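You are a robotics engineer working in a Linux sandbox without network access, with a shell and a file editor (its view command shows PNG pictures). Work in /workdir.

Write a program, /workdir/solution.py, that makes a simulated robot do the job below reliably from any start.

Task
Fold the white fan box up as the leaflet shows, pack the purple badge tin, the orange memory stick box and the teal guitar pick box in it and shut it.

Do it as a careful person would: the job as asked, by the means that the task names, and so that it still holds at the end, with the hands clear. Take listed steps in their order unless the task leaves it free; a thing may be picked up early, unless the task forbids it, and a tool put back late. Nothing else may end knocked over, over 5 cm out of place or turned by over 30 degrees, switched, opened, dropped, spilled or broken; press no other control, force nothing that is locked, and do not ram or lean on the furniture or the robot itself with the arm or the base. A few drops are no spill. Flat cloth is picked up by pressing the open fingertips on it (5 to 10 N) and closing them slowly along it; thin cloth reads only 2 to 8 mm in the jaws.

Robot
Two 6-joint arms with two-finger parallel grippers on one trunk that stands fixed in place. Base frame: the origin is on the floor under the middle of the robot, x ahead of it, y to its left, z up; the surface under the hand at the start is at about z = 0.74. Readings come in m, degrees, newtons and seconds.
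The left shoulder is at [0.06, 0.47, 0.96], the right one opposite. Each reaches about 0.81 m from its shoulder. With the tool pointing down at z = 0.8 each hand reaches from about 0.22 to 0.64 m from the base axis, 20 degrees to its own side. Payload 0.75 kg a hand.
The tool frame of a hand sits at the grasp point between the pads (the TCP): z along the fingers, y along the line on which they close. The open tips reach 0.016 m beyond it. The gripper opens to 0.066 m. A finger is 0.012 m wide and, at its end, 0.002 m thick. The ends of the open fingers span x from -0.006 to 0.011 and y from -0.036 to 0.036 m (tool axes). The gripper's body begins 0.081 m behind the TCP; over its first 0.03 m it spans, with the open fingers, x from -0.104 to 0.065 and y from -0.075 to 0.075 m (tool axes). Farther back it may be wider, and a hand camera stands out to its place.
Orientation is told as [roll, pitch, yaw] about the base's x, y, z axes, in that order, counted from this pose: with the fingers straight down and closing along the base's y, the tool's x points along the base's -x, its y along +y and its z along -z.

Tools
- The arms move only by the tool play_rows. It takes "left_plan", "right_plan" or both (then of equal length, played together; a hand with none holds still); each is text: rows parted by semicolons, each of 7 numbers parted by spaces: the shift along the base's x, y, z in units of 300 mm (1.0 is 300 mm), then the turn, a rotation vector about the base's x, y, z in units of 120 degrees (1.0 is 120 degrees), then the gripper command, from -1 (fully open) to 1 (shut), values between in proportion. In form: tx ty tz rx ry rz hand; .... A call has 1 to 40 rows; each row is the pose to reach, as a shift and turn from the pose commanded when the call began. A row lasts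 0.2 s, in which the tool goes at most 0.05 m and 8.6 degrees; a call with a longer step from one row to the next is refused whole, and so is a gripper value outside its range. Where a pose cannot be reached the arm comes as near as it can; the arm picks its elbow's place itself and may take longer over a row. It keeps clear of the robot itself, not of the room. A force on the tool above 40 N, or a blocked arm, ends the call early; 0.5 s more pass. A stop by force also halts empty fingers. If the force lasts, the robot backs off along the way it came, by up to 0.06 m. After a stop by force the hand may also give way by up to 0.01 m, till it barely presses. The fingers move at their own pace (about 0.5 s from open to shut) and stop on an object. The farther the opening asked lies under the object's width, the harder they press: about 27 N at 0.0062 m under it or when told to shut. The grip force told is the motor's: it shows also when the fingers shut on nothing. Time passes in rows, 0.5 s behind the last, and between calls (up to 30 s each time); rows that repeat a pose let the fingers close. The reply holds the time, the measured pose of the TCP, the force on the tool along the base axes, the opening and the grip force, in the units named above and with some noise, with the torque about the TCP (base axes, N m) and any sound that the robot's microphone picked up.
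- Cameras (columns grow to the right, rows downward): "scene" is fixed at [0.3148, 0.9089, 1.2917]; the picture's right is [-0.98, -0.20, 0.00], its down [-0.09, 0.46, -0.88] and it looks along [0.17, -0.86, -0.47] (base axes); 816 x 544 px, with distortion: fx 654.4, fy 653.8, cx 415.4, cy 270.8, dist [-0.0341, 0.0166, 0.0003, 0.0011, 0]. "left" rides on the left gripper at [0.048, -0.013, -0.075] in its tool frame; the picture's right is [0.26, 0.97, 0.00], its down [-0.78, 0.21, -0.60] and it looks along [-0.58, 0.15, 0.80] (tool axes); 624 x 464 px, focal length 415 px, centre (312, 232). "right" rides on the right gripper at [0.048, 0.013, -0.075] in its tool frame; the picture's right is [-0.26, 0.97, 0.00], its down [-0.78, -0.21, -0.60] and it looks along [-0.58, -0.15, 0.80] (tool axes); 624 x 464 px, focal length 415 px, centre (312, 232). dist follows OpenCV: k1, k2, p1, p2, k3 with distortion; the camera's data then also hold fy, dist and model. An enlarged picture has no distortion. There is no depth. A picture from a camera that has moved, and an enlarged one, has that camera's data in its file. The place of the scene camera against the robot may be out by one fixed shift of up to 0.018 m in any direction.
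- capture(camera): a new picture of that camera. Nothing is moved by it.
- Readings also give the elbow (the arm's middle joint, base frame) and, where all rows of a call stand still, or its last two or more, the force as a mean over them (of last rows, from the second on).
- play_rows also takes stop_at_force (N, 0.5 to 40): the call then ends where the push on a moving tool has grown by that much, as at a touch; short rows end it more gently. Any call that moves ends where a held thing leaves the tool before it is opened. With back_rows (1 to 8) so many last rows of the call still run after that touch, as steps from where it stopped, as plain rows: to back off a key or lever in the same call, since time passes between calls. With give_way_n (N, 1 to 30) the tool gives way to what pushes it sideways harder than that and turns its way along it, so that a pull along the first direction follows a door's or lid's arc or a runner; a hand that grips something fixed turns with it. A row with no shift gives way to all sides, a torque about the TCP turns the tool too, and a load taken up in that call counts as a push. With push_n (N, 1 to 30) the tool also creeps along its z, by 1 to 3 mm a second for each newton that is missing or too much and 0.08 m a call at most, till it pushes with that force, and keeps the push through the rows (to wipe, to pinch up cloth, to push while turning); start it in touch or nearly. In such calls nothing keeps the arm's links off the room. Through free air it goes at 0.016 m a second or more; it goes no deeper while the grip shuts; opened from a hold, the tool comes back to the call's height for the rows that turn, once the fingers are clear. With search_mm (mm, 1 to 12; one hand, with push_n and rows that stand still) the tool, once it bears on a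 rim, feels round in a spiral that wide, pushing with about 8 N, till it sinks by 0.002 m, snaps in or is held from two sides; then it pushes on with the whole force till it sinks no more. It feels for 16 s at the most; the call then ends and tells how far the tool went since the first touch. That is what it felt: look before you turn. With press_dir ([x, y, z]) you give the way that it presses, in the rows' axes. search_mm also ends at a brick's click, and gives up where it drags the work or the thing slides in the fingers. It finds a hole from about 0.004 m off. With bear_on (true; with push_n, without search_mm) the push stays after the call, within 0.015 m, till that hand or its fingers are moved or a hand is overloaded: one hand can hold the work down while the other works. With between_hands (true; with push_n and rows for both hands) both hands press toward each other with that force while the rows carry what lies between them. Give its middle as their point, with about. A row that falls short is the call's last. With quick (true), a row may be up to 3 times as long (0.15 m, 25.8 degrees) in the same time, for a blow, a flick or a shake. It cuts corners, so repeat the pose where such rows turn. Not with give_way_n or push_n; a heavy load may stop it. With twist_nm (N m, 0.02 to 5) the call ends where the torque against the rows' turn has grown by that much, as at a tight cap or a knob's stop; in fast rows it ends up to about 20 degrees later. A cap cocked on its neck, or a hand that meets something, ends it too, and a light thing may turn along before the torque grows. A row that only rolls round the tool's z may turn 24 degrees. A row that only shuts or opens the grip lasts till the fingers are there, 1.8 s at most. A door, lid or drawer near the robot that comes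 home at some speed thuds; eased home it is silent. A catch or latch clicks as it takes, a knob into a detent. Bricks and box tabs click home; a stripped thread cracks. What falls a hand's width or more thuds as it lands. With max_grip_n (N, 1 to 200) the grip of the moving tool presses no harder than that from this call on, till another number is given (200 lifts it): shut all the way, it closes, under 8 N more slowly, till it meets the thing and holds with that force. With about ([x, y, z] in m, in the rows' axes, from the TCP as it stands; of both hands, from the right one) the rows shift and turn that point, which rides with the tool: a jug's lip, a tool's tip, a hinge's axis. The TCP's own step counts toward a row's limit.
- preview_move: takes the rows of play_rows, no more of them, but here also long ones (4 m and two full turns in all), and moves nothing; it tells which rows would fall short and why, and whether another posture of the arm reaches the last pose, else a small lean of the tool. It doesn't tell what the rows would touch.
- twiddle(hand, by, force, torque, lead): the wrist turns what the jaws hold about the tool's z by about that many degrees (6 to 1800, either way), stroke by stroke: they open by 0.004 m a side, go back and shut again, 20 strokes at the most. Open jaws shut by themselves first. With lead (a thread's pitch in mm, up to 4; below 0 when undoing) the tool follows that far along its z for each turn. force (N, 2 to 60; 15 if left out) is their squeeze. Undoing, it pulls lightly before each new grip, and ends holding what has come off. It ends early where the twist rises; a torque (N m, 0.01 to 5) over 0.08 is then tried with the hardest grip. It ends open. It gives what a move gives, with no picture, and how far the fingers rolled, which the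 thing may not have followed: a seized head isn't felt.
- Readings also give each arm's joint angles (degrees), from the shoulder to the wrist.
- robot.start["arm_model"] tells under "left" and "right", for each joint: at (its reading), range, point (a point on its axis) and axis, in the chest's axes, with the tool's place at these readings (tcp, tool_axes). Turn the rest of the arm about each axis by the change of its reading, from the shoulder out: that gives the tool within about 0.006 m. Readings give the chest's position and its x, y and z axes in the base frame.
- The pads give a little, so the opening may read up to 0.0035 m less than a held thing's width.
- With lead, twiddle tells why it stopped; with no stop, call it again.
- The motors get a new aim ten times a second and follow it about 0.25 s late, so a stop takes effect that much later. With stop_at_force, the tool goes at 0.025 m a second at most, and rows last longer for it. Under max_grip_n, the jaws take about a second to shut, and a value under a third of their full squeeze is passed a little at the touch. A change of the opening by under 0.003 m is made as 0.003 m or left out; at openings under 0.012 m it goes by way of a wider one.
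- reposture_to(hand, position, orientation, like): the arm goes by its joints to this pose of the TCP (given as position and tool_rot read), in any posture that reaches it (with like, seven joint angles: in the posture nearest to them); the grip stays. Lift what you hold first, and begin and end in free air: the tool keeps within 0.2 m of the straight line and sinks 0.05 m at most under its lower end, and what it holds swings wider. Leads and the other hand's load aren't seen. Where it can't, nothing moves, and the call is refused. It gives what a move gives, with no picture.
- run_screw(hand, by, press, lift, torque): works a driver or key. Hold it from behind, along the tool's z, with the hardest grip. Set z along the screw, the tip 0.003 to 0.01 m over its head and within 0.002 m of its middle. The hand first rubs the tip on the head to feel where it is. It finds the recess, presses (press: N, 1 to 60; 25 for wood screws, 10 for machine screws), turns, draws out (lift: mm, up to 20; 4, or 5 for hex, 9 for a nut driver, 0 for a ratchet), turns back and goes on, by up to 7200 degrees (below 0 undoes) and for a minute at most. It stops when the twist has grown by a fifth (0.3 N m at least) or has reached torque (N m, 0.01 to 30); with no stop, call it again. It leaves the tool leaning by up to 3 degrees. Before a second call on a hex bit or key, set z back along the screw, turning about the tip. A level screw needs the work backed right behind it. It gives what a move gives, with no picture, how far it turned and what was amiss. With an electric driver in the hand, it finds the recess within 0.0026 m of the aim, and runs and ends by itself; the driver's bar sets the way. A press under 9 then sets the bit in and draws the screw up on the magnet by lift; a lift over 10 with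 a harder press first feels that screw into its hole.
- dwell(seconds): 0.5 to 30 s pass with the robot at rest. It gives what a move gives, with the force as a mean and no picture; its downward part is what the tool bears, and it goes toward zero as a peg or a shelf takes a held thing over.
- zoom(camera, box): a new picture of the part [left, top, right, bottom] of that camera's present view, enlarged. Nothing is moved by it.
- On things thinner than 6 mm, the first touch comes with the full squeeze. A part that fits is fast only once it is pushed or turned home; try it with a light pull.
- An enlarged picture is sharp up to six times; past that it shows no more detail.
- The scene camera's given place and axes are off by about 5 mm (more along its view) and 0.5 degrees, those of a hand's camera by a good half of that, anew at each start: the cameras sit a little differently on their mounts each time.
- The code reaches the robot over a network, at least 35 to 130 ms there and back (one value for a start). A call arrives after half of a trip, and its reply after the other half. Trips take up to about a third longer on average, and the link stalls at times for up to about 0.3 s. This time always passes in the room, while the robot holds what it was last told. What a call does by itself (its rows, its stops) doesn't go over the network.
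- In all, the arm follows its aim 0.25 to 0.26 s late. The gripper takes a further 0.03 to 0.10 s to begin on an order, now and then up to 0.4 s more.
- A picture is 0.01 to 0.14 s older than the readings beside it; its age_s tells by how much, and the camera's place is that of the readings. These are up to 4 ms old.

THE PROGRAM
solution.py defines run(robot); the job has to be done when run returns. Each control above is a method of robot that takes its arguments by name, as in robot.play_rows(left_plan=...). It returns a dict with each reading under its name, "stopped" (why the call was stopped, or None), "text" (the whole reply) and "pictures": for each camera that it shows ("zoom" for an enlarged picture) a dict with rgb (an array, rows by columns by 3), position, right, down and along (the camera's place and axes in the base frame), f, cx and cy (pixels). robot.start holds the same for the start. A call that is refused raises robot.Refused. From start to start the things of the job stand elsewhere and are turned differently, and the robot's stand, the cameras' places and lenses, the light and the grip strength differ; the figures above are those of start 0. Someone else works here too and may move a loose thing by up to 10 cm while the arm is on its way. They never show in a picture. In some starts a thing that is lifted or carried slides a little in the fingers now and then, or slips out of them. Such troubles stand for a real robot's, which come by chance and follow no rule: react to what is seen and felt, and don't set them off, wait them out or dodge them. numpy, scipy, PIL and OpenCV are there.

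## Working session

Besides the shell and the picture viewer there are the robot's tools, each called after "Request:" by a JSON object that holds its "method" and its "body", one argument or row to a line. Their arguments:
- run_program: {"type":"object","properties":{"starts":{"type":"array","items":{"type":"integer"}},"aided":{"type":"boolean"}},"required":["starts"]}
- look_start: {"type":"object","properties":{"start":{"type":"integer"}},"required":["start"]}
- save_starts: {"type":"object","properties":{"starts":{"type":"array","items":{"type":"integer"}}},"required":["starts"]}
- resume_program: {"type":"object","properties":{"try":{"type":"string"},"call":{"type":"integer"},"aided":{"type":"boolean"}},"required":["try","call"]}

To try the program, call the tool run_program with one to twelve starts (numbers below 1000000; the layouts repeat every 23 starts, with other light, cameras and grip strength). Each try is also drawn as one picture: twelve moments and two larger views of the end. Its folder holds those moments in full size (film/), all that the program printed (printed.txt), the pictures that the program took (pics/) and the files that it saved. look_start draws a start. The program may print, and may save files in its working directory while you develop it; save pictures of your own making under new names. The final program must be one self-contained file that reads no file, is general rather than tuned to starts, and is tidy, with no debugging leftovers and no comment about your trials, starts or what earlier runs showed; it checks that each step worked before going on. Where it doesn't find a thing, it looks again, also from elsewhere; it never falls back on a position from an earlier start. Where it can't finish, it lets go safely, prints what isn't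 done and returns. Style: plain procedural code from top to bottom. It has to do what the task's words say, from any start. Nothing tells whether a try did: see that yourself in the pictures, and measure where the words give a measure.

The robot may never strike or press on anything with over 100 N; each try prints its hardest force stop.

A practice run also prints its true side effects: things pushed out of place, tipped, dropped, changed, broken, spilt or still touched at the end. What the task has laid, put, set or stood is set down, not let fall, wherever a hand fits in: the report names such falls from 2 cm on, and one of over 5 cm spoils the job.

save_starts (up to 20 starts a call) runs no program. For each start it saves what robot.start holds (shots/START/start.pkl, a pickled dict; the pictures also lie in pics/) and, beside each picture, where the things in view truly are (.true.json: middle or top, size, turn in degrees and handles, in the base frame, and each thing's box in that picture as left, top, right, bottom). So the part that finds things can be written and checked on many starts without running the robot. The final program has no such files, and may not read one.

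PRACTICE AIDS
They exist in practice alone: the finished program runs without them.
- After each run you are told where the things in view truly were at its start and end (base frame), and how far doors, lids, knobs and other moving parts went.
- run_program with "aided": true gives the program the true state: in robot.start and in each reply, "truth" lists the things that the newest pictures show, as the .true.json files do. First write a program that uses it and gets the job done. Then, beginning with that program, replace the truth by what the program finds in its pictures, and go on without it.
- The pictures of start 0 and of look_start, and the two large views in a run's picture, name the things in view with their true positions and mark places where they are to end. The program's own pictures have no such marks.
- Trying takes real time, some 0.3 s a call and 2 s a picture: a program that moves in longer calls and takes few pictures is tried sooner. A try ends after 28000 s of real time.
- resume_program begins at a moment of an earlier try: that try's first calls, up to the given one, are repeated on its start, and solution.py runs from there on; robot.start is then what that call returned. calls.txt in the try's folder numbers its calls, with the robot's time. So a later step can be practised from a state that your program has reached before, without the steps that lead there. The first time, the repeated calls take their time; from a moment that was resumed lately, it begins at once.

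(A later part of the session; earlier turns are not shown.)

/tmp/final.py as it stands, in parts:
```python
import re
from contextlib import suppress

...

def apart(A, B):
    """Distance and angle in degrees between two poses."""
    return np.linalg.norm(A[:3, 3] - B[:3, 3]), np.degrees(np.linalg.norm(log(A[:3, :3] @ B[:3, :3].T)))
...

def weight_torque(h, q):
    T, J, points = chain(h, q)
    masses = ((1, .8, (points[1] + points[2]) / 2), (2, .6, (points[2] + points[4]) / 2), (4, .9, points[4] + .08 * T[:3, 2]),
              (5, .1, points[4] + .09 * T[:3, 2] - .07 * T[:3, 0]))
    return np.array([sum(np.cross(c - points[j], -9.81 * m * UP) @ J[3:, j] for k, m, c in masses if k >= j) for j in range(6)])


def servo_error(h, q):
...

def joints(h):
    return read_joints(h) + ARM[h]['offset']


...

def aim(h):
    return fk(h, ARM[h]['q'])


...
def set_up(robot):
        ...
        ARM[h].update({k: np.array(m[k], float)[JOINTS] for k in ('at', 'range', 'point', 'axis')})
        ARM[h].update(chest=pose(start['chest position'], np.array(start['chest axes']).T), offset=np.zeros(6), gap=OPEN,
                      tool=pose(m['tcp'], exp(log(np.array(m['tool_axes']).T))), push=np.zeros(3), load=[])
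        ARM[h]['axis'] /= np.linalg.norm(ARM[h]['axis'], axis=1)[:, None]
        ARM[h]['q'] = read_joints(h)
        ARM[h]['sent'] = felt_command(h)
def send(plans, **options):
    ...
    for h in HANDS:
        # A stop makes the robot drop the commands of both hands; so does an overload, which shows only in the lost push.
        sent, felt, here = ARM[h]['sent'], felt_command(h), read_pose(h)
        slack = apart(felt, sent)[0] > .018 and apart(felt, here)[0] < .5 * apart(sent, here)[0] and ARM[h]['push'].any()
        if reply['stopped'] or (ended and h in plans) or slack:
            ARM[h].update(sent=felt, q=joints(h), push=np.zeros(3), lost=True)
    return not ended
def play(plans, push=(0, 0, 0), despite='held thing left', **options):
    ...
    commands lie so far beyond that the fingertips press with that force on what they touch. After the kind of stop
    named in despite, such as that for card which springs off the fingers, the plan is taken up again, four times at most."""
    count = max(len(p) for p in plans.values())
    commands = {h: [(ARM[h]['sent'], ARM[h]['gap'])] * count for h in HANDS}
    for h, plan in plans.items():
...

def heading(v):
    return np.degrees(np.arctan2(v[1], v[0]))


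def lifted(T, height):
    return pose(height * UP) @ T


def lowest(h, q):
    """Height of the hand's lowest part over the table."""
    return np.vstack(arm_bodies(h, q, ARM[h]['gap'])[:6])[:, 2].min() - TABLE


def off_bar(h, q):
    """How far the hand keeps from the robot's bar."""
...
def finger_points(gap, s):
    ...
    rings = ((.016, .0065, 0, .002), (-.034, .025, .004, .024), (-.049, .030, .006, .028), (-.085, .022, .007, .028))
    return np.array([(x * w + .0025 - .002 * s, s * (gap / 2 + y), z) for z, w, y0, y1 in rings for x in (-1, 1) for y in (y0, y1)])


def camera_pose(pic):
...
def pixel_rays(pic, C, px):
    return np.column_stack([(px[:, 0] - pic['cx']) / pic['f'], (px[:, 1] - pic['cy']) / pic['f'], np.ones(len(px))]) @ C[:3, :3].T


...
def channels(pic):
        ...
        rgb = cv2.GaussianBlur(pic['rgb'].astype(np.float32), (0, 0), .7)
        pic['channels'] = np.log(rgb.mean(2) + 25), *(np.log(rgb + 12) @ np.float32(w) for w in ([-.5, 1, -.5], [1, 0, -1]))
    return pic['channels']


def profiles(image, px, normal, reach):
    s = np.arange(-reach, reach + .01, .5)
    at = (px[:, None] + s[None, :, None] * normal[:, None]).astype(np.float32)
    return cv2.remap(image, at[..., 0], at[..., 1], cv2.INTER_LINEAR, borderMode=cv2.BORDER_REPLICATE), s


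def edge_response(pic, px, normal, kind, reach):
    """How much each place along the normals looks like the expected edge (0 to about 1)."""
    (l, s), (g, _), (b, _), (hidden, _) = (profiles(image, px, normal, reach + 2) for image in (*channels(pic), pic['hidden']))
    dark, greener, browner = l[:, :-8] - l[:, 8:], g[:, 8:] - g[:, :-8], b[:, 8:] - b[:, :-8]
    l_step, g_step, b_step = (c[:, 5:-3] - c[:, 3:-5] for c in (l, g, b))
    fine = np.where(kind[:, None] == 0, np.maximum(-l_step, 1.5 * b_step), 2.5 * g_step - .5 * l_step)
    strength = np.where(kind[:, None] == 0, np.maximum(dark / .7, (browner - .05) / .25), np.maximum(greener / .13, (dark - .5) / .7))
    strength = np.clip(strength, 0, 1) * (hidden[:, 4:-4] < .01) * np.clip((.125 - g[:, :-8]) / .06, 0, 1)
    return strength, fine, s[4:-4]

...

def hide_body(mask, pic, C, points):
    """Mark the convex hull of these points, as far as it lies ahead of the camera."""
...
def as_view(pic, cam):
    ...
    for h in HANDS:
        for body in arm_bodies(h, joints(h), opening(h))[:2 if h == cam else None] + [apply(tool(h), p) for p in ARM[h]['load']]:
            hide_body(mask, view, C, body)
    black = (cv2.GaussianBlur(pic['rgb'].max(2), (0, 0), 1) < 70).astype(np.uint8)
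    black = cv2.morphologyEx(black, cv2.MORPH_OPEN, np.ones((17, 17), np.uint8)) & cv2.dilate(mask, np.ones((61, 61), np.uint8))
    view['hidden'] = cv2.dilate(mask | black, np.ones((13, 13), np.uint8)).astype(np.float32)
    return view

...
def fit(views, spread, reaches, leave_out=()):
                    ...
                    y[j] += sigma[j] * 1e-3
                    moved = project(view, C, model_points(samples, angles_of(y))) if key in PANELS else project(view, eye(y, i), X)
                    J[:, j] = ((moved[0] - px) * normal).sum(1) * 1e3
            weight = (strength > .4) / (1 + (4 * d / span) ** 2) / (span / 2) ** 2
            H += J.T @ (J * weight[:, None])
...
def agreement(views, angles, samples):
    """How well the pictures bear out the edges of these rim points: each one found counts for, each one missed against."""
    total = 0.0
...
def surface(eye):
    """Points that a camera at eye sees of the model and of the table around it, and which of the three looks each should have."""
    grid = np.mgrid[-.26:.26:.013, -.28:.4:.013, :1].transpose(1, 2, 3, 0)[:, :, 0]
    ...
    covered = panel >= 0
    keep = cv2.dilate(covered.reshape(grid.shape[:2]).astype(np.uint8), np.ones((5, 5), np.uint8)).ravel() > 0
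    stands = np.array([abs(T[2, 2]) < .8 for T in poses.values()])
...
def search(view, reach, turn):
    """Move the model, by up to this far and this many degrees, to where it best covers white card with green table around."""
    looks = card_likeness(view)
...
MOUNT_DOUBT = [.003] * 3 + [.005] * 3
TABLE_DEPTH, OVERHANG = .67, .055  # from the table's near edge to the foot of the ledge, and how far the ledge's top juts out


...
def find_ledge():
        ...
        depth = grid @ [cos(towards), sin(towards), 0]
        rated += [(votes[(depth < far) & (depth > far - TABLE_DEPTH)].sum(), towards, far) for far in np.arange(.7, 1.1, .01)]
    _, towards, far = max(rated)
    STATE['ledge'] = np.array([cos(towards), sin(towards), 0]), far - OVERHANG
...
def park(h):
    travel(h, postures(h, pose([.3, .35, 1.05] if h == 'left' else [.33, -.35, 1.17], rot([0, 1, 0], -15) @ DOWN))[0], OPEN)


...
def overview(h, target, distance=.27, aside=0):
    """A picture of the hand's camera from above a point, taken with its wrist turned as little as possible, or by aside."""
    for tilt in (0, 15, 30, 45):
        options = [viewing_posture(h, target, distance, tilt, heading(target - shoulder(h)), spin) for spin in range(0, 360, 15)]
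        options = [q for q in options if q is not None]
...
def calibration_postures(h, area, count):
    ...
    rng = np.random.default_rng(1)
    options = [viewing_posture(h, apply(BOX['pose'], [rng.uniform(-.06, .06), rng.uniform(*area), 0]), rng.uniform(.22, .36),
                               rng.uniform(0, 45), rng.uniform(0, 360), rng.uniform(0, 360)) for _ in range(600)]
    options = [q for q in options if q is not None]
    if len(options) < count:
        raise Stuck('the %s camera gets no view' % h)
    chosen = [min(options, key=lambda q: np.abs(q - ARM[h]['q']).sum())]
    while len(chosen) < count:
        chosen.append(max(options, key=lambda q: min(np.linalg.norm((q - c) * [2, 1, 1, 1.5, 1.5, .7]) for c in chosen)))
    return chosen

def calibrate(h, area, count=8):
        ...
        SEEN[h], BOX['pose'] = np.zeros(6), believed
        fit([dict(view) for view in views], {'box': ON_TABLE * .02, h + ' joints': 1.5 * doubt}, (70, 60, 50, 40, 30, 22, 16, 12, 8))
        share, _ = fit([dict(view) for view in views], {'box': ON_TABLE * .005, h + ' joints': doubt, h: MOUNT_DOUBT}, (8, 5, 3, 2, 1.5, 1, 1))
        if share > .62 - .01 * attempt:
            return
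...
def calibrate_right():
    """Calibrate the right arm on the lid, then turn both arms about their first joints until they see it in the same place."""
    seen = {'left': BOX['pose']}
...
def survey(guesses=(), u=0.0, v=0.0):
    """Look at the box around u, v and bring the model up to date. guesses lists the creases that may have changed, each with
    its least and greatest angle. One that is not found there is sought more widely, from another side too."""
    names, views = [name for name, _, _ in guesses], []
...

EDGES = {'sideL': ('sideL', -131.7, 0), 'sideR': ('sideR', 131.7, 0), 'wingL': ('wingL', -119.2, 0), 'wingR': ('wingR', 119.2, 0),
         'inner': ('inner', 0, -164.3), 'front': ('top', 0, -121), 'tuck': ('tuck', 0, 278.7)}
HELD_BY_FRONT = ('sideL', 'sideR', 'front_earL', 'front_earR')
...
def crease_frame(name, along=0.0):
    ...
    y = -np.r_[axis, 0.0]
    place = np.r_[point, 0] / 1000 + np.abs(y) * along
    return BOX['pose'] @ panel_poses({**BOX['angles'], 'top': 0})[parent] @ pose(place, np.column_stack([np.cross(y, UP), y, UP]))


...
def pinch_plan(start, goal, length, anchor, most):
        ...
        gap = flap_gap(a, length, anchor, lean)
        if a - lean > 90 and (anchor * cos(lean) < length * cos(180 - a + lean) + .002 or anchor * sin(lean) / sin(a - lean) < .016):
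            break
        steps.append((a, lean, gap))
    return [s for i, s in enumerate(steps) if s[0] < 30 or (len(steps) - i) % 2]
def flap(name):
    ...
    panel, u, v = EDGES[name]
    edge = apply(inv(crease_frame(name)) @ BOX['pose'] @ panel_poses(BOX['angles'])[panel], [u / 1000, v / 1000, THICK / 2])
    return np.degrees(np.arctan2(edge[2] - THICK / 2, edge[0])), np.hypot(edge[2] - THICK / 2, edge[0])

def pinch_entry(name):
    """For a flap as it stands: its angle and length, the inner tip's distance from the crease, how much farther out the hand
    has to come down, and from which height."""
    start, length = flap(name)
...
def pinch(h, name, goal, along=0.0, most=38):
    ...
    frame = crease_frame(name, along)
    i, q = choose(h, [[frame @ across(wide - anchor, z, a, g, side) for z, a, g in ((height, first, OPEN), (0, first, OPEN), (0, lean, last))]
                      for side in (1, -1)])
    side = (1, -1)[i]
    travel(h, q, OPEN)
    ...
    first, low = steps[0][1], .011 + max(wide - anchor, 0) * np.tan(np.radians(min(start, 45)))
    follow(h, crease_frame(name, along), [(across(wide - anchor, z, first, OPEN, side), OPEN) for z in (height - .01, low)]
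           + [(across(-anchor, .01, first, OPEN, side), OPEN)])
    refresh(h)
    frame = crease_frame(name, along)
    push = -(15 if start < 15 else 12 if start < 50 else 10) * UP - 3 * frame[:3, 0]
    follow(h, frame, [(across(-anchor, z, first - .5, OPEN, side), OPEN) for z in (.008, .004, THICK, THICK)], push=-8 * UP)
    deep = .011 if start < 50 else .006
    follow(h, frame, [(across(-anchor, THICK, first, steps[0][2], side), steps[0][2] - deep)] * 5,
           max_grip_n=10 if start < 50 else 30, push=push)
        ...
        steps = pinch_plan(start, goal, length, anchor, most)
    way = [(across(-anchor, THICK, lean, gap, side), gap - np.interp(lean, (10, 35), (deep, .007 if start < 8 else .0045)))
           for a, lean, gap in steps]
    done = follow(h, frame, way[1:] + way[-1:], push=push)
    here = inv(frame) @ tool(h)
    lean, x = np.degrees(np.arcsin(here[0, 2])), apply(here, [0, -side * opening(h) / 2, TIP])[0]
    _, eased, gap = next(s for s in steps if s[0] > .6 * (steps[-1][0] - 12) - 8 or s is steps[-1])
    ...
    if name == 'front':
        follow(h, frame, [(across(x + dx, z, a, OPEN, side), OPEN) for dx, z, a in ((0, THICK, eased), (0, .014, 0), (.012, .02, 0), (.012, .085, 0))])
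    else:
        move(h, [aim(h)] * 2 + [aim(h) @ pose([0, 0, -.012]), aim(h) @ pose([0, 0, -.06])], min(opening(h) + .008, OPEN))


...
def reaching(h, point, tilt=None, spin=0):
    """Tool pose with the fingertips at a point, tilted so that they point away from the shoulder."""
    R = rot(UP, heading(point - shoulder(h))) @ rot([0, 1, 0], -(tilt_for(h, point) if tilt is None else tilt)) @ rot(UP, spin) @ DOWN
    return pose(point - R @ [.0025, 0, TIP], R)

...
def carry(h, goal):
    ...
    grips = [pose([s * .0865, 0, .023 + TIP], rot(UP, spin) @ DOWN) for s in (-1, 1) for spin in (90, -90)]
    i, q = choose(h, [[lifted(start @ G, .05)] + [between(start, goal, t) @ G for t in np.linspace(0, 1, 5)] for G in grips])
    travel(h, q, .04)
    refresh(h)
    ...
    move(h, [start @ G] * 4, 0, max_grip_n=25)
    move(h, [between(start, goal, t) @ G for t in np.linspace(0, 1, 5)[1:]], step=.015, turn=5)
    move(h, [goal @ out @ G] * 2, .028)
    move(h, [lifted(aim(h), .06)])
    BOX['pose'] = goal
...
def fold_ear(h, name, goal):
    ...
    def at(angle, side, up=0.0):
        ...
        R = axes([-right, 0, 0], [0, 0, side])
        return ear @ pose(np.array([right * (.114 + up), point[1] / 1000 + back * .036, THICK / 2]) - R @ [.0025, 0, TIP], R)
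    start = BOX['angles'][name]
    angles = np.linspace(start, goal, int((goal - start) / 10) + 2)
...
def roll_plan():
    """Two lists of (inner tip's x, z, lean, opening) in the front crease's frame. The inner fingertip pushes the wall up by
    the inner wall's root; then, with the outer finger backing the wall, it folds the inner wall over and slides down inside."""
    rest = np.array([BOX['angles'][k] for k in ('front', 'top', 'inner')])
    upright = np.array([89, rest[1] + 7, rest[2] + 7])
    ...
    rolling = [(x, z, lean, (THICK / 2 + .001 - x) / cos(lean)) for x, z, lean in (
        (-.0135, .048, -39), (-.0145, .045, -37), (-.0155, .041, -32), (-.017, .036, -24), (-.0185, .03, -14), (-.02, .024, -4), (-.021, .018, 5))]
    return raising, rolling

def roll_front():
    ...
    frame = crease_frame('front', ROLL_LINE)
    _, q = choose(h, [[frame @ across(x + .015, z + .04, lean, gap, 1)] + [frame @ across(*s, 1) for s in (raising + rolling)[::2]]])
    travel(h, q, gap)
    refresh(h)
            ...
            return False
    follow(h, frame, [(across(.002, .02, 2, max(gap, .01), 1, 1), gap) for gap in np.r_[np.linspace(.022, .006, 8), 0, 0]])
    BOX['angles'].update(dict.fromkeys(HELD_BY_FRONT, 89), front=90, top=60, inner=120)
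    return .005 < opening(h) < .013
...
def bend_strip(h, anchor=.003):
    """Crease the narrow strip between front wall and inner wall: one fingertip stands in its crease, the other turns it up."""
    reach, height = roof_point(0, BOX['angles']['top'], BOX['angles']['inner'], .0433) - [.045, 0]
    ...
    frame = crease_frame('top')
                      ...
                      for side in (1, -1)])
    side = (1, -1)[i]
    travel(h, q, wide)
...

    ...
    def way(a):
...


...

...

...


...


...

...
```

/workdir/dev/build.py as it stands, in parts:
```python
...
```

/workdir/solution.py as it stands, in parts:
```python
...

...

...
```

```bash
cd /workdir && cat > dev/tidy1.py <<'EOF'
def edit(f, pairs):
    p='/workdir/src/'+f; s=open(p).read()
    for a,b in pairs:
        assert s.count(a)==1,(f,s.count(a),a)
        s=s.replace(a,b)
    open(p,'w').write(s)

edit('a_arm.py',[
('import re\nfrom contextlib', '''"""Fold the fan box from its flat blank, pack three goods in it and shut it.

The blank is modelled as panels joined by creases. The model is fitted to the edges in the cameras' pictures, first to
calibrate the arms and then after every fold, to see where the box lies and how far each crease has sprung back.
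Lengths are in metres and angles in degrees; a pose is a 4 x 4 matrix; h names a hand and q its joint angles.
"""
import re
from contextlib'''),
('''    masses = ((1, .8, (points[1] + points[2]) / 2), (2, .6, (points[2] + points[4]) / 2), (4, .9, points[4] + .08 * T[:3, 2]),
              (5, .1, points[4] + .09 * T[:3, 2] - .07 * T[:3, 0]))
    return np.array([sum(np.cross(c - points[j], -9.81 * m * UP) @ J[3:, j] for k, m, c in masses if k >= j) for j in range(6)])
''','''    masses = ((1, .8, (points[1] + points[2]) / 2), (2, .6, (points[2] + points[4]) / 2),
              (4, .9, points[4] + .08 * T[:3, 2]), (5, .1, points[4] + .09 * T[:3, 2] - .07 * T[:3, 0]))
    return np.array([sum(np.cross(c - points[j], -9.81 * m * UP) @ J[3:, j] for k, m, c in masses if k >= j)
                     for j in range(6)])
'''),
('''def weight_torque(h, q):
''','''def weight_torque(h, q):
    """The torque of the arm's own weight on each joint."""
'''),
('''        ARM[h].update(chest=pose(start['chest position'], np.array(start['chest axes']).T), offset=np.zeros(6), gap=OPEN,
                      tool=pose(m['tcp'], exp(log(np.array(m['tool_axes']).T))), push=np.zeros(3), load=[])
''','''        ARM[h].update(chest=pose(start['chest position'], np.array(start['chest axes']).T),
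                      tool=pose(m['tcp'], exp(log(np.array(m['tool_axes']).T))),
                      offset=np.zeros(6), gap=OPEN, push=np.zeros(3), load=[])
'''),
('''        # A stop makes the robot drop the commands of both hands; so does an overload, which shows only in the lost push.
        sent, felt, here = ARM[h]['sent'], felt_command(h), read_pose(h)
        slack = apart(felt, sent)[0] > .018 and apart(felt, here)[0] < .5 * apart(sent, here)[0] and ARM[h]['push'].any()
        if reply['stopped'] or (ended and h in plans) or slack:
''','''        # A stop makes the robot drop both hands' commands; so does an overload, which shows only in the lost push.
        sent, felt, here = ARM[h]['sent'], felt_command(h), read_pose(h)
        slack = apart(felt, sent)[0] > .018 and apart(felt, here)[0] < .5 * apart(sent, here)[0]
        if reply['stopped'] or (ended and h in plans) or (slack and ARM[h]['push'].any()):
'''),
('''    named in despite, such as that for card which springs off the fingers, the plan is taken up again, four times at most."""
''','''    named in despite, such as that for card which springs off the fingers, the plan is taken up again, four times at
    most. False if it ended early."""
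'''),
('''def joints(h):
''','''def joints(h):
    """The true joint angles: those read, with the calibrated offsets."""
'''),
('''def aim(h):
''','''def aim(h):
    """The tool pose in which the last plan ended."""
'''),
('''def lifted(T, height):
    return pose(height * UP) @ T


''',''),
('''def apart(A, B):
''','''def lifted(T, height):
    return pose(height * UP) @ T


def heading(v):
    return np.degrees(np.arctan2(v[1], v[0]))


def apart(A, B):
'''),
('''def heading(v):
    return np.degrees(np.arctan2(v[1], v[0]))


def lowest''','def lowest'),
])

edit('b_card.py',[
('''    return np.array([(x * w + .0025 - .002 * s, s * (gap / 2 + y), z) for z, w, y0, y1 in rings for x in (-1, 1) for y in (y0, y1)])
''','''    return np.array([(x * w + .0025 - .002 * s, s * (gap / 2 + y), z)
                     for z, w, y0, y1 in rings for x in (-1, 1) for y in (y0, y1)])
'''),
('''    return np.column_stack([(px[:, 0] - pic['cx']) / pic['f'], (px[:, 1] - pic['cy']) / pic['f'], np.ones(len(px))]) @ C[:3, :3].T
''','''    return np.column_stack([(px - [pic['cx'], pic['cy']]) / pic['f'], np.ones(len(px))]) @ C[:3, :3].T
'''),
('''        pic['channels'] = np.log(rgb.mean(2) + 25), *(np.log(rgb + 12) @ np.float32(w) for w in ([-.5, 1, -.5], [1, 0, -1]))
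''','''        green, brown = (np.log(rgb + 12) @ np.float32(w) for w in ([-.5, 1, -.5], [1, 0, -1]))
        pic['channels'] = np.log(rgb.mean(2) + 25), green, brown
'''),
('''    (l, s), (g, _), (b, _), (hidden, _) = (profiles(image, px, normal, reach + 2) for image in (*channels(pic), pic['hidden']))
    dark, greener, browner = l[:, :-8] - l[:, 8:], g[:, 8:] - g[:, :-8], b[:, 8:] - b[:, :-8]
    l_step, g_step, b_step = (c[:, 5:-3] - c[:, 3:-5] for c in (l, g, b))
    fine = np.where(kind[:, None] == 0, np.maximum(-l_step, 1.5 * b_step), 2.5 * g_step - .5 * l_step)
    strength = np.where(kind[:, None] == 0, np.maximum(dark / .7, (browner - .05) / .25), np.maximum(greener / .13, (dark - .5) / .7))
    strength = np.clip(strength, 0, 1) * (hidden[:, 4:-4] < .01) * np.clip((.125 - g[:, :-8]) / .06, 0, 1)
''','''    s = np.arange(-reach - 2, reach + 2.01, .5)
    light, green, brown, hidden = (profiles(image, px, normal, s) for image in (*channels(pic), pic['hidden']))
    darker, greener, browner = (c[:, 8:] - c[:, :-8] for c in (-light, green, brown))
    dark_step, green_step, brown_step = (c[:, 5:-3] - c[:, 3:-5] for c in (-light, green, brown))
    cut = kind[:, None] == 0
    fine = np.where(cut, np.maximum(dark_step, 1.5 * brown_step), 2.5 * green_step + .5 * dark_step)
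    strength = np.where(cut, np.maximum(darker / .7, (browner - .05) / .25),
                        np.maximum(greener / .13, (darker - .5) / .7))
    strength = np.clip(strength, 0, 1) * (hidden[:, 4:-4] < .01) * np.clip((.125 - green[:, :-8]) / .06, 0, 1)
'''),
('''def profiles(image, px, normal, reach):
    s = np.arange(-reach, reach + .01, .5)
''','''def profiles(image, px, normal, s):
    """The image's values at distances s along each normal."""
'''),
('borderMode=cv2.BORDER_REPLICATE), s\n','borderMode=cv2.BORDER_REPLICATE)\n'),
('''        for body in arm_bodies(h, joints(h), opening(h))[:2 if h == cam else None] + [apply(tool(h), p) for p in ARM[h]['load']]:
''','''        load = [apply(tool(h), points) for points in ARM[h]['load']]
        for body in arm_bodies(h, joints(h), opening(h))[:2 if h == cam else None] + load:
'''),
('''    black = cv2.morphologyEx(black, cv2.MORPH_OPEN, np.ones((17, 17), np.uint8)) & cv2.dilate(mask, np.ones((61, 61), np.uint8))
    view['hidden'] = cv2.dilate(mask | black, np.ones((13, 13), np.uint8)).astype(np.float32)
''','''    black = cv2.morphologyEx(black, cv2.MORPH_OPEN, square(17)) & cv2.dilate(mask, square(61))
    view['hidden'] = cv2.dilate(mask | black, square(13)).astype(np.float32)
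'''),
('''def hide_body(mask''','''def square(size):
    return np.ones((size, size), np.uint8)


def hide_body(mask'''),
('np.ones((5, 5), np.uint8)','square(5)'),
('''                    moved = project(view, C, model_points(samples, angles_of(y))) if key in PANELS else project(view, eye(y, i), X)
                    J[:, j] = ((moved[0] - px) * normal).sum(1) * 1e3
''','''                    if key in PANELS:
                        moved, _ = project(view, C, model_points(samples, angles_of(y)))
                    else:
                        moved, _ = project(view, eye(y, i), X)
                    J[:, j] = ((moved - px) * normal).sum(1) * 1e3
'''),
('''"""How well the pictures bear out the edges of these rim points: each one found counts for, each one missed against."""''',
 '''"""How well the pictures bear out these rim points: each edge found counts for, each one missed against."""'''),
('''"""Points that a camera at eye sees of the model and of the table around it, and which of the three looks each should have."""''',
 '''"""Points that a camera at eye sees of the model and the table around it, and which look each should have."""'''),
('''"""Move the model, by up to this far and this many degrees, to where it best covers white card with green table around."""''',
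 '''"""Shift and turn the model, by this much at most, to where it best covers white card with green table around."""'''),
])

edit('c_cal.py',[
('''TABLE_DEPTH, OVERHANG = .67, .055  # from the table's near edge to the foot of the ledge, and how far the ledge's top juts out
''','''TABLE_DEPTH = .67  # from the table's near edge to the foot of the ledge
OVERHANG = .055  # how far the ledge's top juts out
'''),
('''        rated += [(votes[(depth < far) & (depth > far - TABLE_DEPTH)].sum(), towards, far) for far in np.arange(.7, 1.1, .01)]
''','''        for far in np.arange(.7, 1.1, .01):
            rated.append((votes[(depth < far) & (depth > far - TABLE_DEPTH)].sum(), towards, far))
'''),
('''    travel(h, postures(h, pose([.3, .35, 1.05] if h == 'left' else [.33, -.35, 1.17], rot([0, 1, 0], -15) @ DOWN))[0], OPEN)
''','''    rest = pose([.3, .35, 1.05] if h == 'left' else [.33, -.35, 1.17], rot([0, 1, 0], -15) @ DOWN)
    travel(h, postures(h, rest)[0], OPEN)
'''),
('''"""A picture of the hand's camera from above a point, taken with its wrist turned as little as possible, or by aside."""
''','''"""A picture from above a point, taken with the hand's wrist turned as little as possible, or by aside."""
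    towards = heading(target - shoulder(h))
'''),
('tilt, heading(target - shoulder(h)), spin) for spin in range(0, 360, 15)]','tilt, towards, spin) for spin in range(0, 360, 15)]'),
('''    options = [viewing_posture(h, apply(BOX['pose'], [rng.uniform(-.06, .06), rng.uniform(*area), 0]), rng.uniform(.22, .36),
                               rng.uniform(0, 45), rng.uniform(0, 360), rng.uniform(0, 360)) for _ in range(600)]
''','''    options = [viewing_posture(h, apply(BOX['pose'], [rng.uniform(-.06, .06), rng.uniform(*area), 0]),
                               rng.uniform(.22, .36), rng.uniform(0, 45), rng.uniform(0, 360), rng.uniform(0, 360))
               for _ in range(600)]
'''),
('''    while len(chosen) < count:
        chosen.append(max(options, key=lambda q: min(np.linalg.norm((q - c) * [2, 1, 1, 1.5, 1.5, .7]) for c in chosen)))
''','''    weights = [2, 1, 1, 1.5, 1.5, .7]
    while len(chosen) < count:
        chosen.append(max(options, key=lambda q: min(np.linalg.norm((q - c) * weights) for c in chosen)))
'''),
('''h + ' joints': 1.5 * doubt}, (70, 60''','''h + ' joints': 1.5 * doubt},
            (70, 60'''),
('''h: MOUNT_DOUBT}, (8, 5, 3''','''h: MOUNT_DOUBT},
                       (8, 5, 3'''),
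('''"""Calibrate the right arm on the lid, then turn both arms about their first joints until they see it in the same place."""''',
 '''"""Calibrate the right arm on the lid, then set both arms' first joints so that they see it in the same place."""'''),
('''    """Look at the box around u, v and bring the model up to date. guesses lists the creases that may have changed, each with
    its least and greatest angle. One that is not found there is sought more widely, from another side too."""''',
'''    """Look at the box around u, v and bring the model up to date. guesses lists the creases that may have changed, each
    with its least and greatest angle. One that is not found there is sought more widely, from another side too."""'''),
])

edit('d_fold.py',[
('''EDGES = {'sideL': ('sideL', -131.7, 0), 'sideR': ('sideR', 131.7, 0), 'wingL': ('wingL', -119.2, 0), 'wingR': ('wingR', 119.2, 0),
''','''# For each flap that is pinched up: the panel whose edge the outer finger takes, and where (u, v in mm)
EDGES = {'sideL': ('sideL', -131.7, 0), 'sideR': ('sideR', 131.7, 0),
         'wingL': ('wingL', -119.2, 0), 'wingR': ('wingR', 119.2, 0),
'''),
('''    place = np.r_[point, 0] / 1000 + np.abs(y) * along
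    return BOX['pose'] @ panel_poses({**BOX['angles'], 'top': 0})[parent] @ pose(place, np.column_stack([np.cross(y, UP), y, UP]))
''','''    flat = pose(np.r_[point, 0] / 1000 + np.abs(y) * along, np.column_stack([np.cross(y, UP), y, UP]))
    return BOX['pose'] @ panel_poses({**BOX['angles'], 'top': 0})[parent] @ flat
'''),
('''        if a - lean > 90 and (anchor * cos(lean) < length * cos(180 - a + lean) + .002 or anchor * sin(lean) / sin(a - lean) < .016):
''','''        if a - lean > 90 and (anchor * cos(lean) < length * cos(180 - a + lean) + .002
                              or anchor * sin(lean) / sin(a - lean) < .016):
'''),
('''    edge = apply(inv(crease_frame(name)) @ BOX['pose'] @ panel_poses(BOX['angles'])[panel], [u / 1000, v / 1000, THICK / 2])
''','''    T = inv(crease_frame(name)) @ BOX['pose'] @ panel_poses(BOX['angles'])[panel]
    edge = apply(T, [u / 1000, v / 1000, THICK / 2])
'''),
('''how much farther out the hand
    has to come down''','''how much farther out
    the hand has to come down'''),
('''    i, q = choose(h, [[frame @ across(wide - anchor, z, a, g, side) for z, a, g in ((height, first, OPEN), (0, first, OPEN), (0, lean, last))]
                      for side in (1, -1)])
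''','''    stages = (height, first, OPEN), (0, first, OPEN), (0, lean, last)
    i, q = choose(h, [[frame @ across(wide - anchor, z, a, g, side) for z, a, g in stages] for side in (1, -1)])
'''),
('''    follow(h, crease_frame(name, along), [(across(wide - anchor, z, first, OPEN, side), OPEN) for z in (height - .01, low)]
           + [(across(-anchor, .01, first, OPEN, side), OPEN)])
''','''    way = (wide - anchor, height - .01), (wide - anchor, low), (-anchor, .01)
    follow(h, crease_frame(name, along), [(across(x, z, first, OPEN, side), OPEN) for x, z in way])
'''),
('''for z in (.008, .004, THICK, THICK)], push=-8 * UP)
    deep''','''for z in (.008, .004, THICK, THICK)],
           push=-8 * UP)
    deep'''),
('''    way = [(across(-anchor, THICK, lean, gap, side), gap - np.interp(lean, (10, 35), (deep, .007 if start < 8 else .0045)))
           for a, lean, gap in steps]
''','''    squeeze = deep, .007 if start < 8 else .0045
    way = [(across(-anchor, THICK, lean, gap, side), gap - np.interp(lean, (10, 35), squeeze))
           for _, lean, gap in steps]
'''),
('''    here = inv(frame) @ tool(h)
    lean, x =''','''    # Ease the flap back to about where it will stay, so that it does not snap off the finger.
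    here = inv(frame) @ tool(h)
    lean, x ='''),
('''        follow(h, frame, [(across(x + dx, z, a, OPEN, side), OPEN) for dx, z, a in ((0, THICK, eased), (0, .014, 0), (.012, .02, 0), (.012, .085, 0))])
    else:
        move(h, [aim(h)] * 2 + [aim(h) @ pose([0, 0, -.012]), aim(h) @ pose([0, 0, -.06])], min(opening(h) + .008, OPEN))
''','''        way = (0, THICK, eased), (0, .014, 0), (.012, .02, 0), (.012, .085, 0)
        follow(h, frame, [(across(x + dx, z, a, OPEN, side), OPEN) for dx, z, a in way])
    else:
        move(h, [aim(h) @ pose([0, 0, -back]) for back in (0, 0, .012, .06)], min(opening(h) + .008, OPEN))
'''),
('''    R = rot(UP, heading(point - shoulder(h))) @ rot([0, 1, 0], -(tilt_for(h, point) if tilt is None else tilt)) @ rot(UP, spin) @ DOWN
''','''    tilt = tilt_for(h, point) if tilt is None else tilt
    R = rot(UP, heading(point - shoulder(h))) @ rot([0, 1, 0], -tilt) @ rot(UP, spin) @ DOWN
'''),
('''    i, q = choose(h, [[lifted(start @ G, .05)] + [between(start, goal, t) @ G for t in np.linspace(0, 1, 5)] for G in grips])
''','''    way = [between(start, goal, t) for t in np.linspace(0, 1, 5)]
    i, q = choose(h, [[lifted(start @ G, .05)] + [T @ G for T in way] for G in grips])
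'''),
('''        return ear @ pose(np.array([right * (.114 + up), point[1] / 1000 + back * .036, THICK / 2]) - R @ [.0025, 0, TIP], R)
''','''        tips = np.array([right * (.114 + up), point[1] / 1000 + back * .036, THICK / 2])
        return ear @ pose(tips - R @ [.0025, 0, TIP], R)
'''),
('''    """Two lists of (inner tip's x, z, lean, opening) in the front crease's frame. The inner fingertip pushes the wall up by
    the inner wall's root; then, with the outer finger backing the wall, it folds the inner wall over and slides down inside."""''',
'''    """Two lists of (inner tip's x, z, lean, opening) in the front crease's frame. The inner fingertip pushes the wall
    up by the inner wall's root; then, with the outer finger backing the wall, it folds the inner wall over and slides
    down inside."""'''),
('''        (-.0135, .048, -39), (-.0145, .045, -37), (-.0155, .041, -32), (-.017, .036, -24), (-.0185, .03, -14), (-.02''',
 '''        (-.0135, .048, -39), (-.0145, .045, -37), (-.0155, .041, -32), (-.017, .036, -24),
        (-.0185, .03, -14), (-.02'''),
('''    _, q = choose(h, [[frame @ across(x + .015, z + .04, lean, gap, 1)] + [frame @ across(*s, 1) for s in (raising + rolling)[::2]]])
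''','''    stages = [(x + .015, z + .04, lean, gap)] + (raising + rolling)[::2]
    _, q = choose(h, [[frame @ across(*s, 1) for s in stages]])
'''),
('''    follow(h, frame, [(across(.002, .02, 2, max(gap, .01), 1, 1), gap) for gap in np.r_[np.linspace(.022, .006, 8), 0, 0]])
''','''    closing = np.r_[np.linspace(.022, .006, 8), 0, 0]
    follow(h, frame, [(across(.002, .02, 2, max(gap, .01), 1, 1), gap) for gap in closing])
'''),
('''for t in np.linspace(0, 1, 5)[1:]], step=.015, turn=5)
    BOX['pose'] = pose((tool''','''for t in np.linspace(0, 1, 5)[1:]],
         step=.015, turn=5)
    BOX['pose'] = pose((tool'''),
('''"""Crease the narrow strip between front wall and inner wall: one fingertip stands in its crease, the other turns it up."""''',
 '''"""Crease the narrow strip on top of the front wall: one fingertip stands in its crease, the other turns it up."""'''),
('''    i, q = choose(h, [[frame @ across(-anchor, z, lean, gap, side) for z, lean, gap in ((height + .015, 0, wide), (0, 0, wide), (0, 45, .003))]
                      for side in (1, -1)])
''','''    stages = (height + .015, 0, wide), (0, 0, wide), (0, 45, .003)
    i, q = choose(h, [[frame @ across(-anchor, z, lean, gap, side) for z, lean, gap in stages] for side in (1, -1)])
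'''),
('''    follow(h, frame, [(across(-anchor, THICK, 0, gap, side), gap - .003) for gap in np.r_[np.linspace(wide, .012, 12), .012]], push=push, max_grip_n=18)
    for leans in ((0, 5, 10), (15, 20, 25, 30), (35, 40, 45, 45)):
        follow(h, frame, [(across(-anchor, THICK, lean, np.interp(lean, (0, 45), (.011, .005)), side), 0) for lean in leans], push=push,
               max_grip_n=18 if leans[0] < 10 else 200)
''','''    closing = np.r_[np.linspace(wide, .012, 12), .012]
    follow(h, frame, [(across(-anchor, THICK, 0, gap, side), gap - .003) for gap in closing], push=push, max_grip_n=18)
    for leans in ((0, 5, 10), (15, 20, 25, 30), (35, 40, 45, 45)):
        way = [(across(-anchor, THICK, lean, np.interp(lean, (0, 45), (.011, .005)), side), 0) for lean in leans]
        follow(h, frame, way, push=push, max_grip_n=18 if leans[0] < 10 else 200)
'''),
('''for lean, gap in easing], push=-4 * UP''','''for lean, gap in easing],
           push=-4 * UP'''),
('''"""In the back crease's frame: a point on the outside of the lid, or of the tuck, this far from the crease between them."""''',
 '''"""In the back crease's frame: a point on the outside of the lid, or of the tuck, this far from their crease."""'''),
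('''"""The upper fingertip gets under the lid's end, pushes the lid upright, slides down it and presses the back wall home."""''',
 '''"""The upper fingertip gets under the lid's end, pushes it upright, slides down and presses the back wall home."""'''),
('''    tips = [tips[0] + [.04, .007], tips[0] + [.008, -.006]] + tips + [on_lid(68, 24, .05), on_lid(70, 25, .074), on_lid(80, 35, .074)]
''','''    tips = [tips[0] + [.04, .007], tips[0] + [.008, -.006]] + tips
    tips += [on_lid(68, 24, .05), on_lid(70, 25, .074), on_lid(80, 35, .074)]
'''),
('''"""The left hand folds the lid over and backs the rear wall; the right turns the tuck in and guides it behind the front wall."""''',
 '''"""The left hand folds the lid over and backs the rear wall; the right hand leaves the front wall, turns the tuck in
    and guides it down behind that wall."""'''),
('''        (-.1335, .05, .016), (-.1335, .053, .016), (-.136, .062, .016), (-.14, .064, .016), (-.163, .062, .016), (-.163, .06, .016),
        (-.163, .055, 0)''','''        (-.1335, .05, .016), (-.1335, .053, .016), (-.136, .062, .016), (-.14, .064, .016), (-.163, .062, .016),
        (-.163, .06, .016), (-.163, .055, 0)'''),
('''    follow('left', frame, [from_behind(lid, side, clear) for lid, clear in ((55, .004), (60, .002), (63, 0), (63, 0))], push=push)
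''','''    follow('left', frame, [from_behind(lid, side, clear) for lid, clear in ((55, .004), (60, .002), (63, 0), (63, 0))],
           push=push)
'''),
('''for a in np.linspace(bent, 108, 7)], push=2 * back)''','''for a in np.linspace(bent, 108, 7)],
           push=2 * back)'''),
('''np.interp(lid, (70, 79), (108, 102))) for lid in lids]''','''np.interp(lid, (70, 79), (108, 102)))
            for lid in lids]'''),
('''    follow('left', frame, [(pose([x, 0, z]) @ from_behind(87, side)[0], .062) for x, z in ((.003, .004), (.01, .015), (.01, .08))])
''','''    T, gap = from_behind(87, side)
    follow('left', frame, [(pose([x, 0, z]) @ T, gap) for x, z in ((.003, .004), (.01, .015), (.01, .08))])
'''),
])

edit('e_goods.py',[
('''# Each good's place u, v in the box, the heading of the fingers there (0: closing along v) and the turns of the grasps that suit it
''','''# Each good's place u, v in the box, the fingers' heading there (0: closing along v) and the grasps' turns that suit it
'''),
('np.ones((7, 7), np.uint8)','square(7)'),
('''    best = min((least_squares(misfit, [0, 0, yaw], loss='soft_l1', max_nfev=25) for yaw in (1, 46, 91, 136)), key=lambda r: r.cost)
''','''    fits = [least_squares(misfit, [0, 0, yaw], loss='soft_l1', max_nfev=25) for yaw in (1, 46, 91, 136)]
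    best = min(fits, key=lambda r: r.cost)
'''),
('np.ones((2, 2), np.uint8)','square(2)'),
('np.ones((reach, reach), np.uint8)','square(reach)'),
('np.ones((2 * reach, 2 * reach), np.uint8)','square(2 * reach)'),
('''"""The grasp with which the left hand takes a good and, in the box frame, the tool pose in which it sets it down; or None."""''',
 '''"""The left hand's grasp of a good and the tool pose, in the box frame, in which it sets it down; or None."""'''),
('''    return (grasp(turn, 0), slots[easiest('left', {spin: BOX['pose'] @ S for spin, S in slots.items()})[1]]) if room > 3 else None
''','''    _, spin = easiest('left', {spin: BOX['pose'] @ S for spin, S in slots.items()})
    return (grasp(turn, 0), slots[spin]) if room > 3 else None
'''),
('''        px = np.clip(project(view, view_pose(view), spot + disc)[0] + 1.5, 0, np.array(bare.shape[::-1]) - 1).astype(int)
''','''        px, _ = project(view, view_pose(view), spot + disc)
        px = np.clip(px + 1.5, 0, np.array(bare.shape[::-1]) - 1).astype(int)
'''),
('''"""Pick a good up with this grasp. Returns the tool pose in which it was taken, or None if the hand is empty."""''',
 '''"""Look at a good again from close by and pick it up with this grasp. False if the hand is empty."""'''),
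('''    if seen is None or apart(seen, T)[0] > .03:
        return None''','''    if seen is None or apart(seen, T)[0] > .03:
        return False'''),
('''length != width:
        return None''','''length != width:
        return False'''),
('''        release(h)
        return None
    ARM[h]['load'] = [apply(inv(G), solid(name) * [1.15, 1.15, 1])]
    move(h, [lifted(T @ G, .02), lifted(T @ G, .06)], step=.015)
    return T @ G
''','''        release(h)
        return False
    ARM[h].update(load=[apply(inv(G), solid(name) * [1.15, 1.15, 1])], taken=T @ G)
    move(h, [lifted(T @ G, .02), lifted(T @ G, .06)], step=.015)
    return True
'''),
('''def is_packed(name, T):
''','''def put_back(h):
    go_over(h, ARM[h]['taken'])
    set_down(h, ARM[h]['taken'])


def is_packed(name, T):
'''),
])

edit('f_job.py',[
('''    """Bring the flat blank to where its sides are folded. While it is turned, the wing that is pushed stays well on the table
    and off the ledge."""''','''    """Bring the flat blank to where its sides are folded. While it is turned, the wing that is pushed stays well on the
    table and off the ledge."""'''),
('''        taken = take(h, name, T, G)
        if taken is None:
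''','''        if not take(h, name, T, G):
'''),
('''            go_over(h, taken)
            set_down(h, taken)
''','''            put_back(h)
'''),
('''    """Let go of everything and take both hands out of the way."""
    for h in HANDS:
        with suppress(Stuck, STATE['robot'].Refused):
            move(h, [aim(h)] * 3, min(opening(h) + .012, OPEN))
            move(h, [lifted(aim(h), .05)])
''','''    """Set down and let go of whatever is held, and take both hands out of the way."""
    for h in HANDS:
        with suppress(Stuck, STATE['robot'].Refused):
            if ARM[h]['load']:
                put_back(h)
        with suppress(Stuck, STATE['robot'].Refused):
            move(h, [aim(h)] * 3, min(opening(h) + .012, OPEN))
            move(h, [lifted(aim(h), .05)])
    for h in HANDS:
'''),
('''        except (Stuck, Moved, robot.Refused) as why:
            print('Stopped: %s. Not done: %s.' % (why, ', '.join(s.__name__.replace('_', ' ') for s in STEPS[i:])))
''','''        except Exception as why:
            left_over = ', '.join(s.__name__.replace('_', ' ') for s in STEPS[i:])
            print('Stopped: %s. Not done: %s.' % (str(why) or 'the box is not where it was seen', left_over))
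'''),
])
EOF
python3 dev/tidy1.py && python3 dev/final.py /tmp/final.py && python3 dev/lint.py /tmp/final.py; awk 'length>120 {print FNR": "length": "$0}' /tmp/final.py
```

```text
unused globals set()
2027 lines; longest 120
```

```bash
cd /workdir && cat > dev/eq.py <<'EOF'
import glob,numpy as np,cv2
def load(d):
    g={};exec(''.join(open(f).read() for f in sorted(glob.glob(d+'/*.py'))),g);return g
a,b=load('dev/src_098'),load('src')
rgb=cv2.imread('start0/pics/000_scene.png')[...,::-1].copy()
rng=np.random.default_rng(0)
px=rng.uniform(20,500,(300,2));n=rng.normal(size=(300,2));n/=np.linalg.norm(n,axis=1)[:,None];k=rng.integers(0,2,300)
for reach in (2.,3.,17.):
    ra=a['find_edges'](dict(rgb=rgb,hidden=np.zeros(rgb.shape[:2],'f4')),px,n,k,reach)
    rb=b['find_edges'](dict(rgb=rgb,hidden=np.zeros(rgb.shape[:2],'f4')),px,n,k,reach)
    print([np.abs(x-y).max() for x,y in zip(ra,rb)])
pic=dict(cx=300,cy=200,f=400.)
print(np.abs(a['pixel_rays'](pic,np.eye(4),px)-b['pixel_rays'](pic,np.eye(4),px)).max())
for g in a,b:g['BOX']['pose']=g['place'](.4,.2,30);g['BOX']['angles'].update(front=20,top=10,inner=30,sideL=33)
for nm in a['EDGES']:print(np.abs(a['crease_frame'](nm,.1)-b['crease_frame'](nm,.1)).max(),np.subtract(a['flap'](nm),b['flap'](nm)))
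EOF
python3 dev/eq.py; python3 dev/build.py dev/m1.py; python3 dev/lint.py solution.py | grep undefined
```

```text
[np.float64(0.0), np.float32(0.0)]
[np.float64(0.0), np.float32(0.0)]
[np.float64(0.0), np.float32(0.0)]
0.0
0.0 [0. 0.]
0.0 [0. 0.]
0.0 [0. 0.]
0.0 [0. 0.]
0.0 [0. 0.]
0.0 [0. 0.]
0.0 [0. 0.]
```

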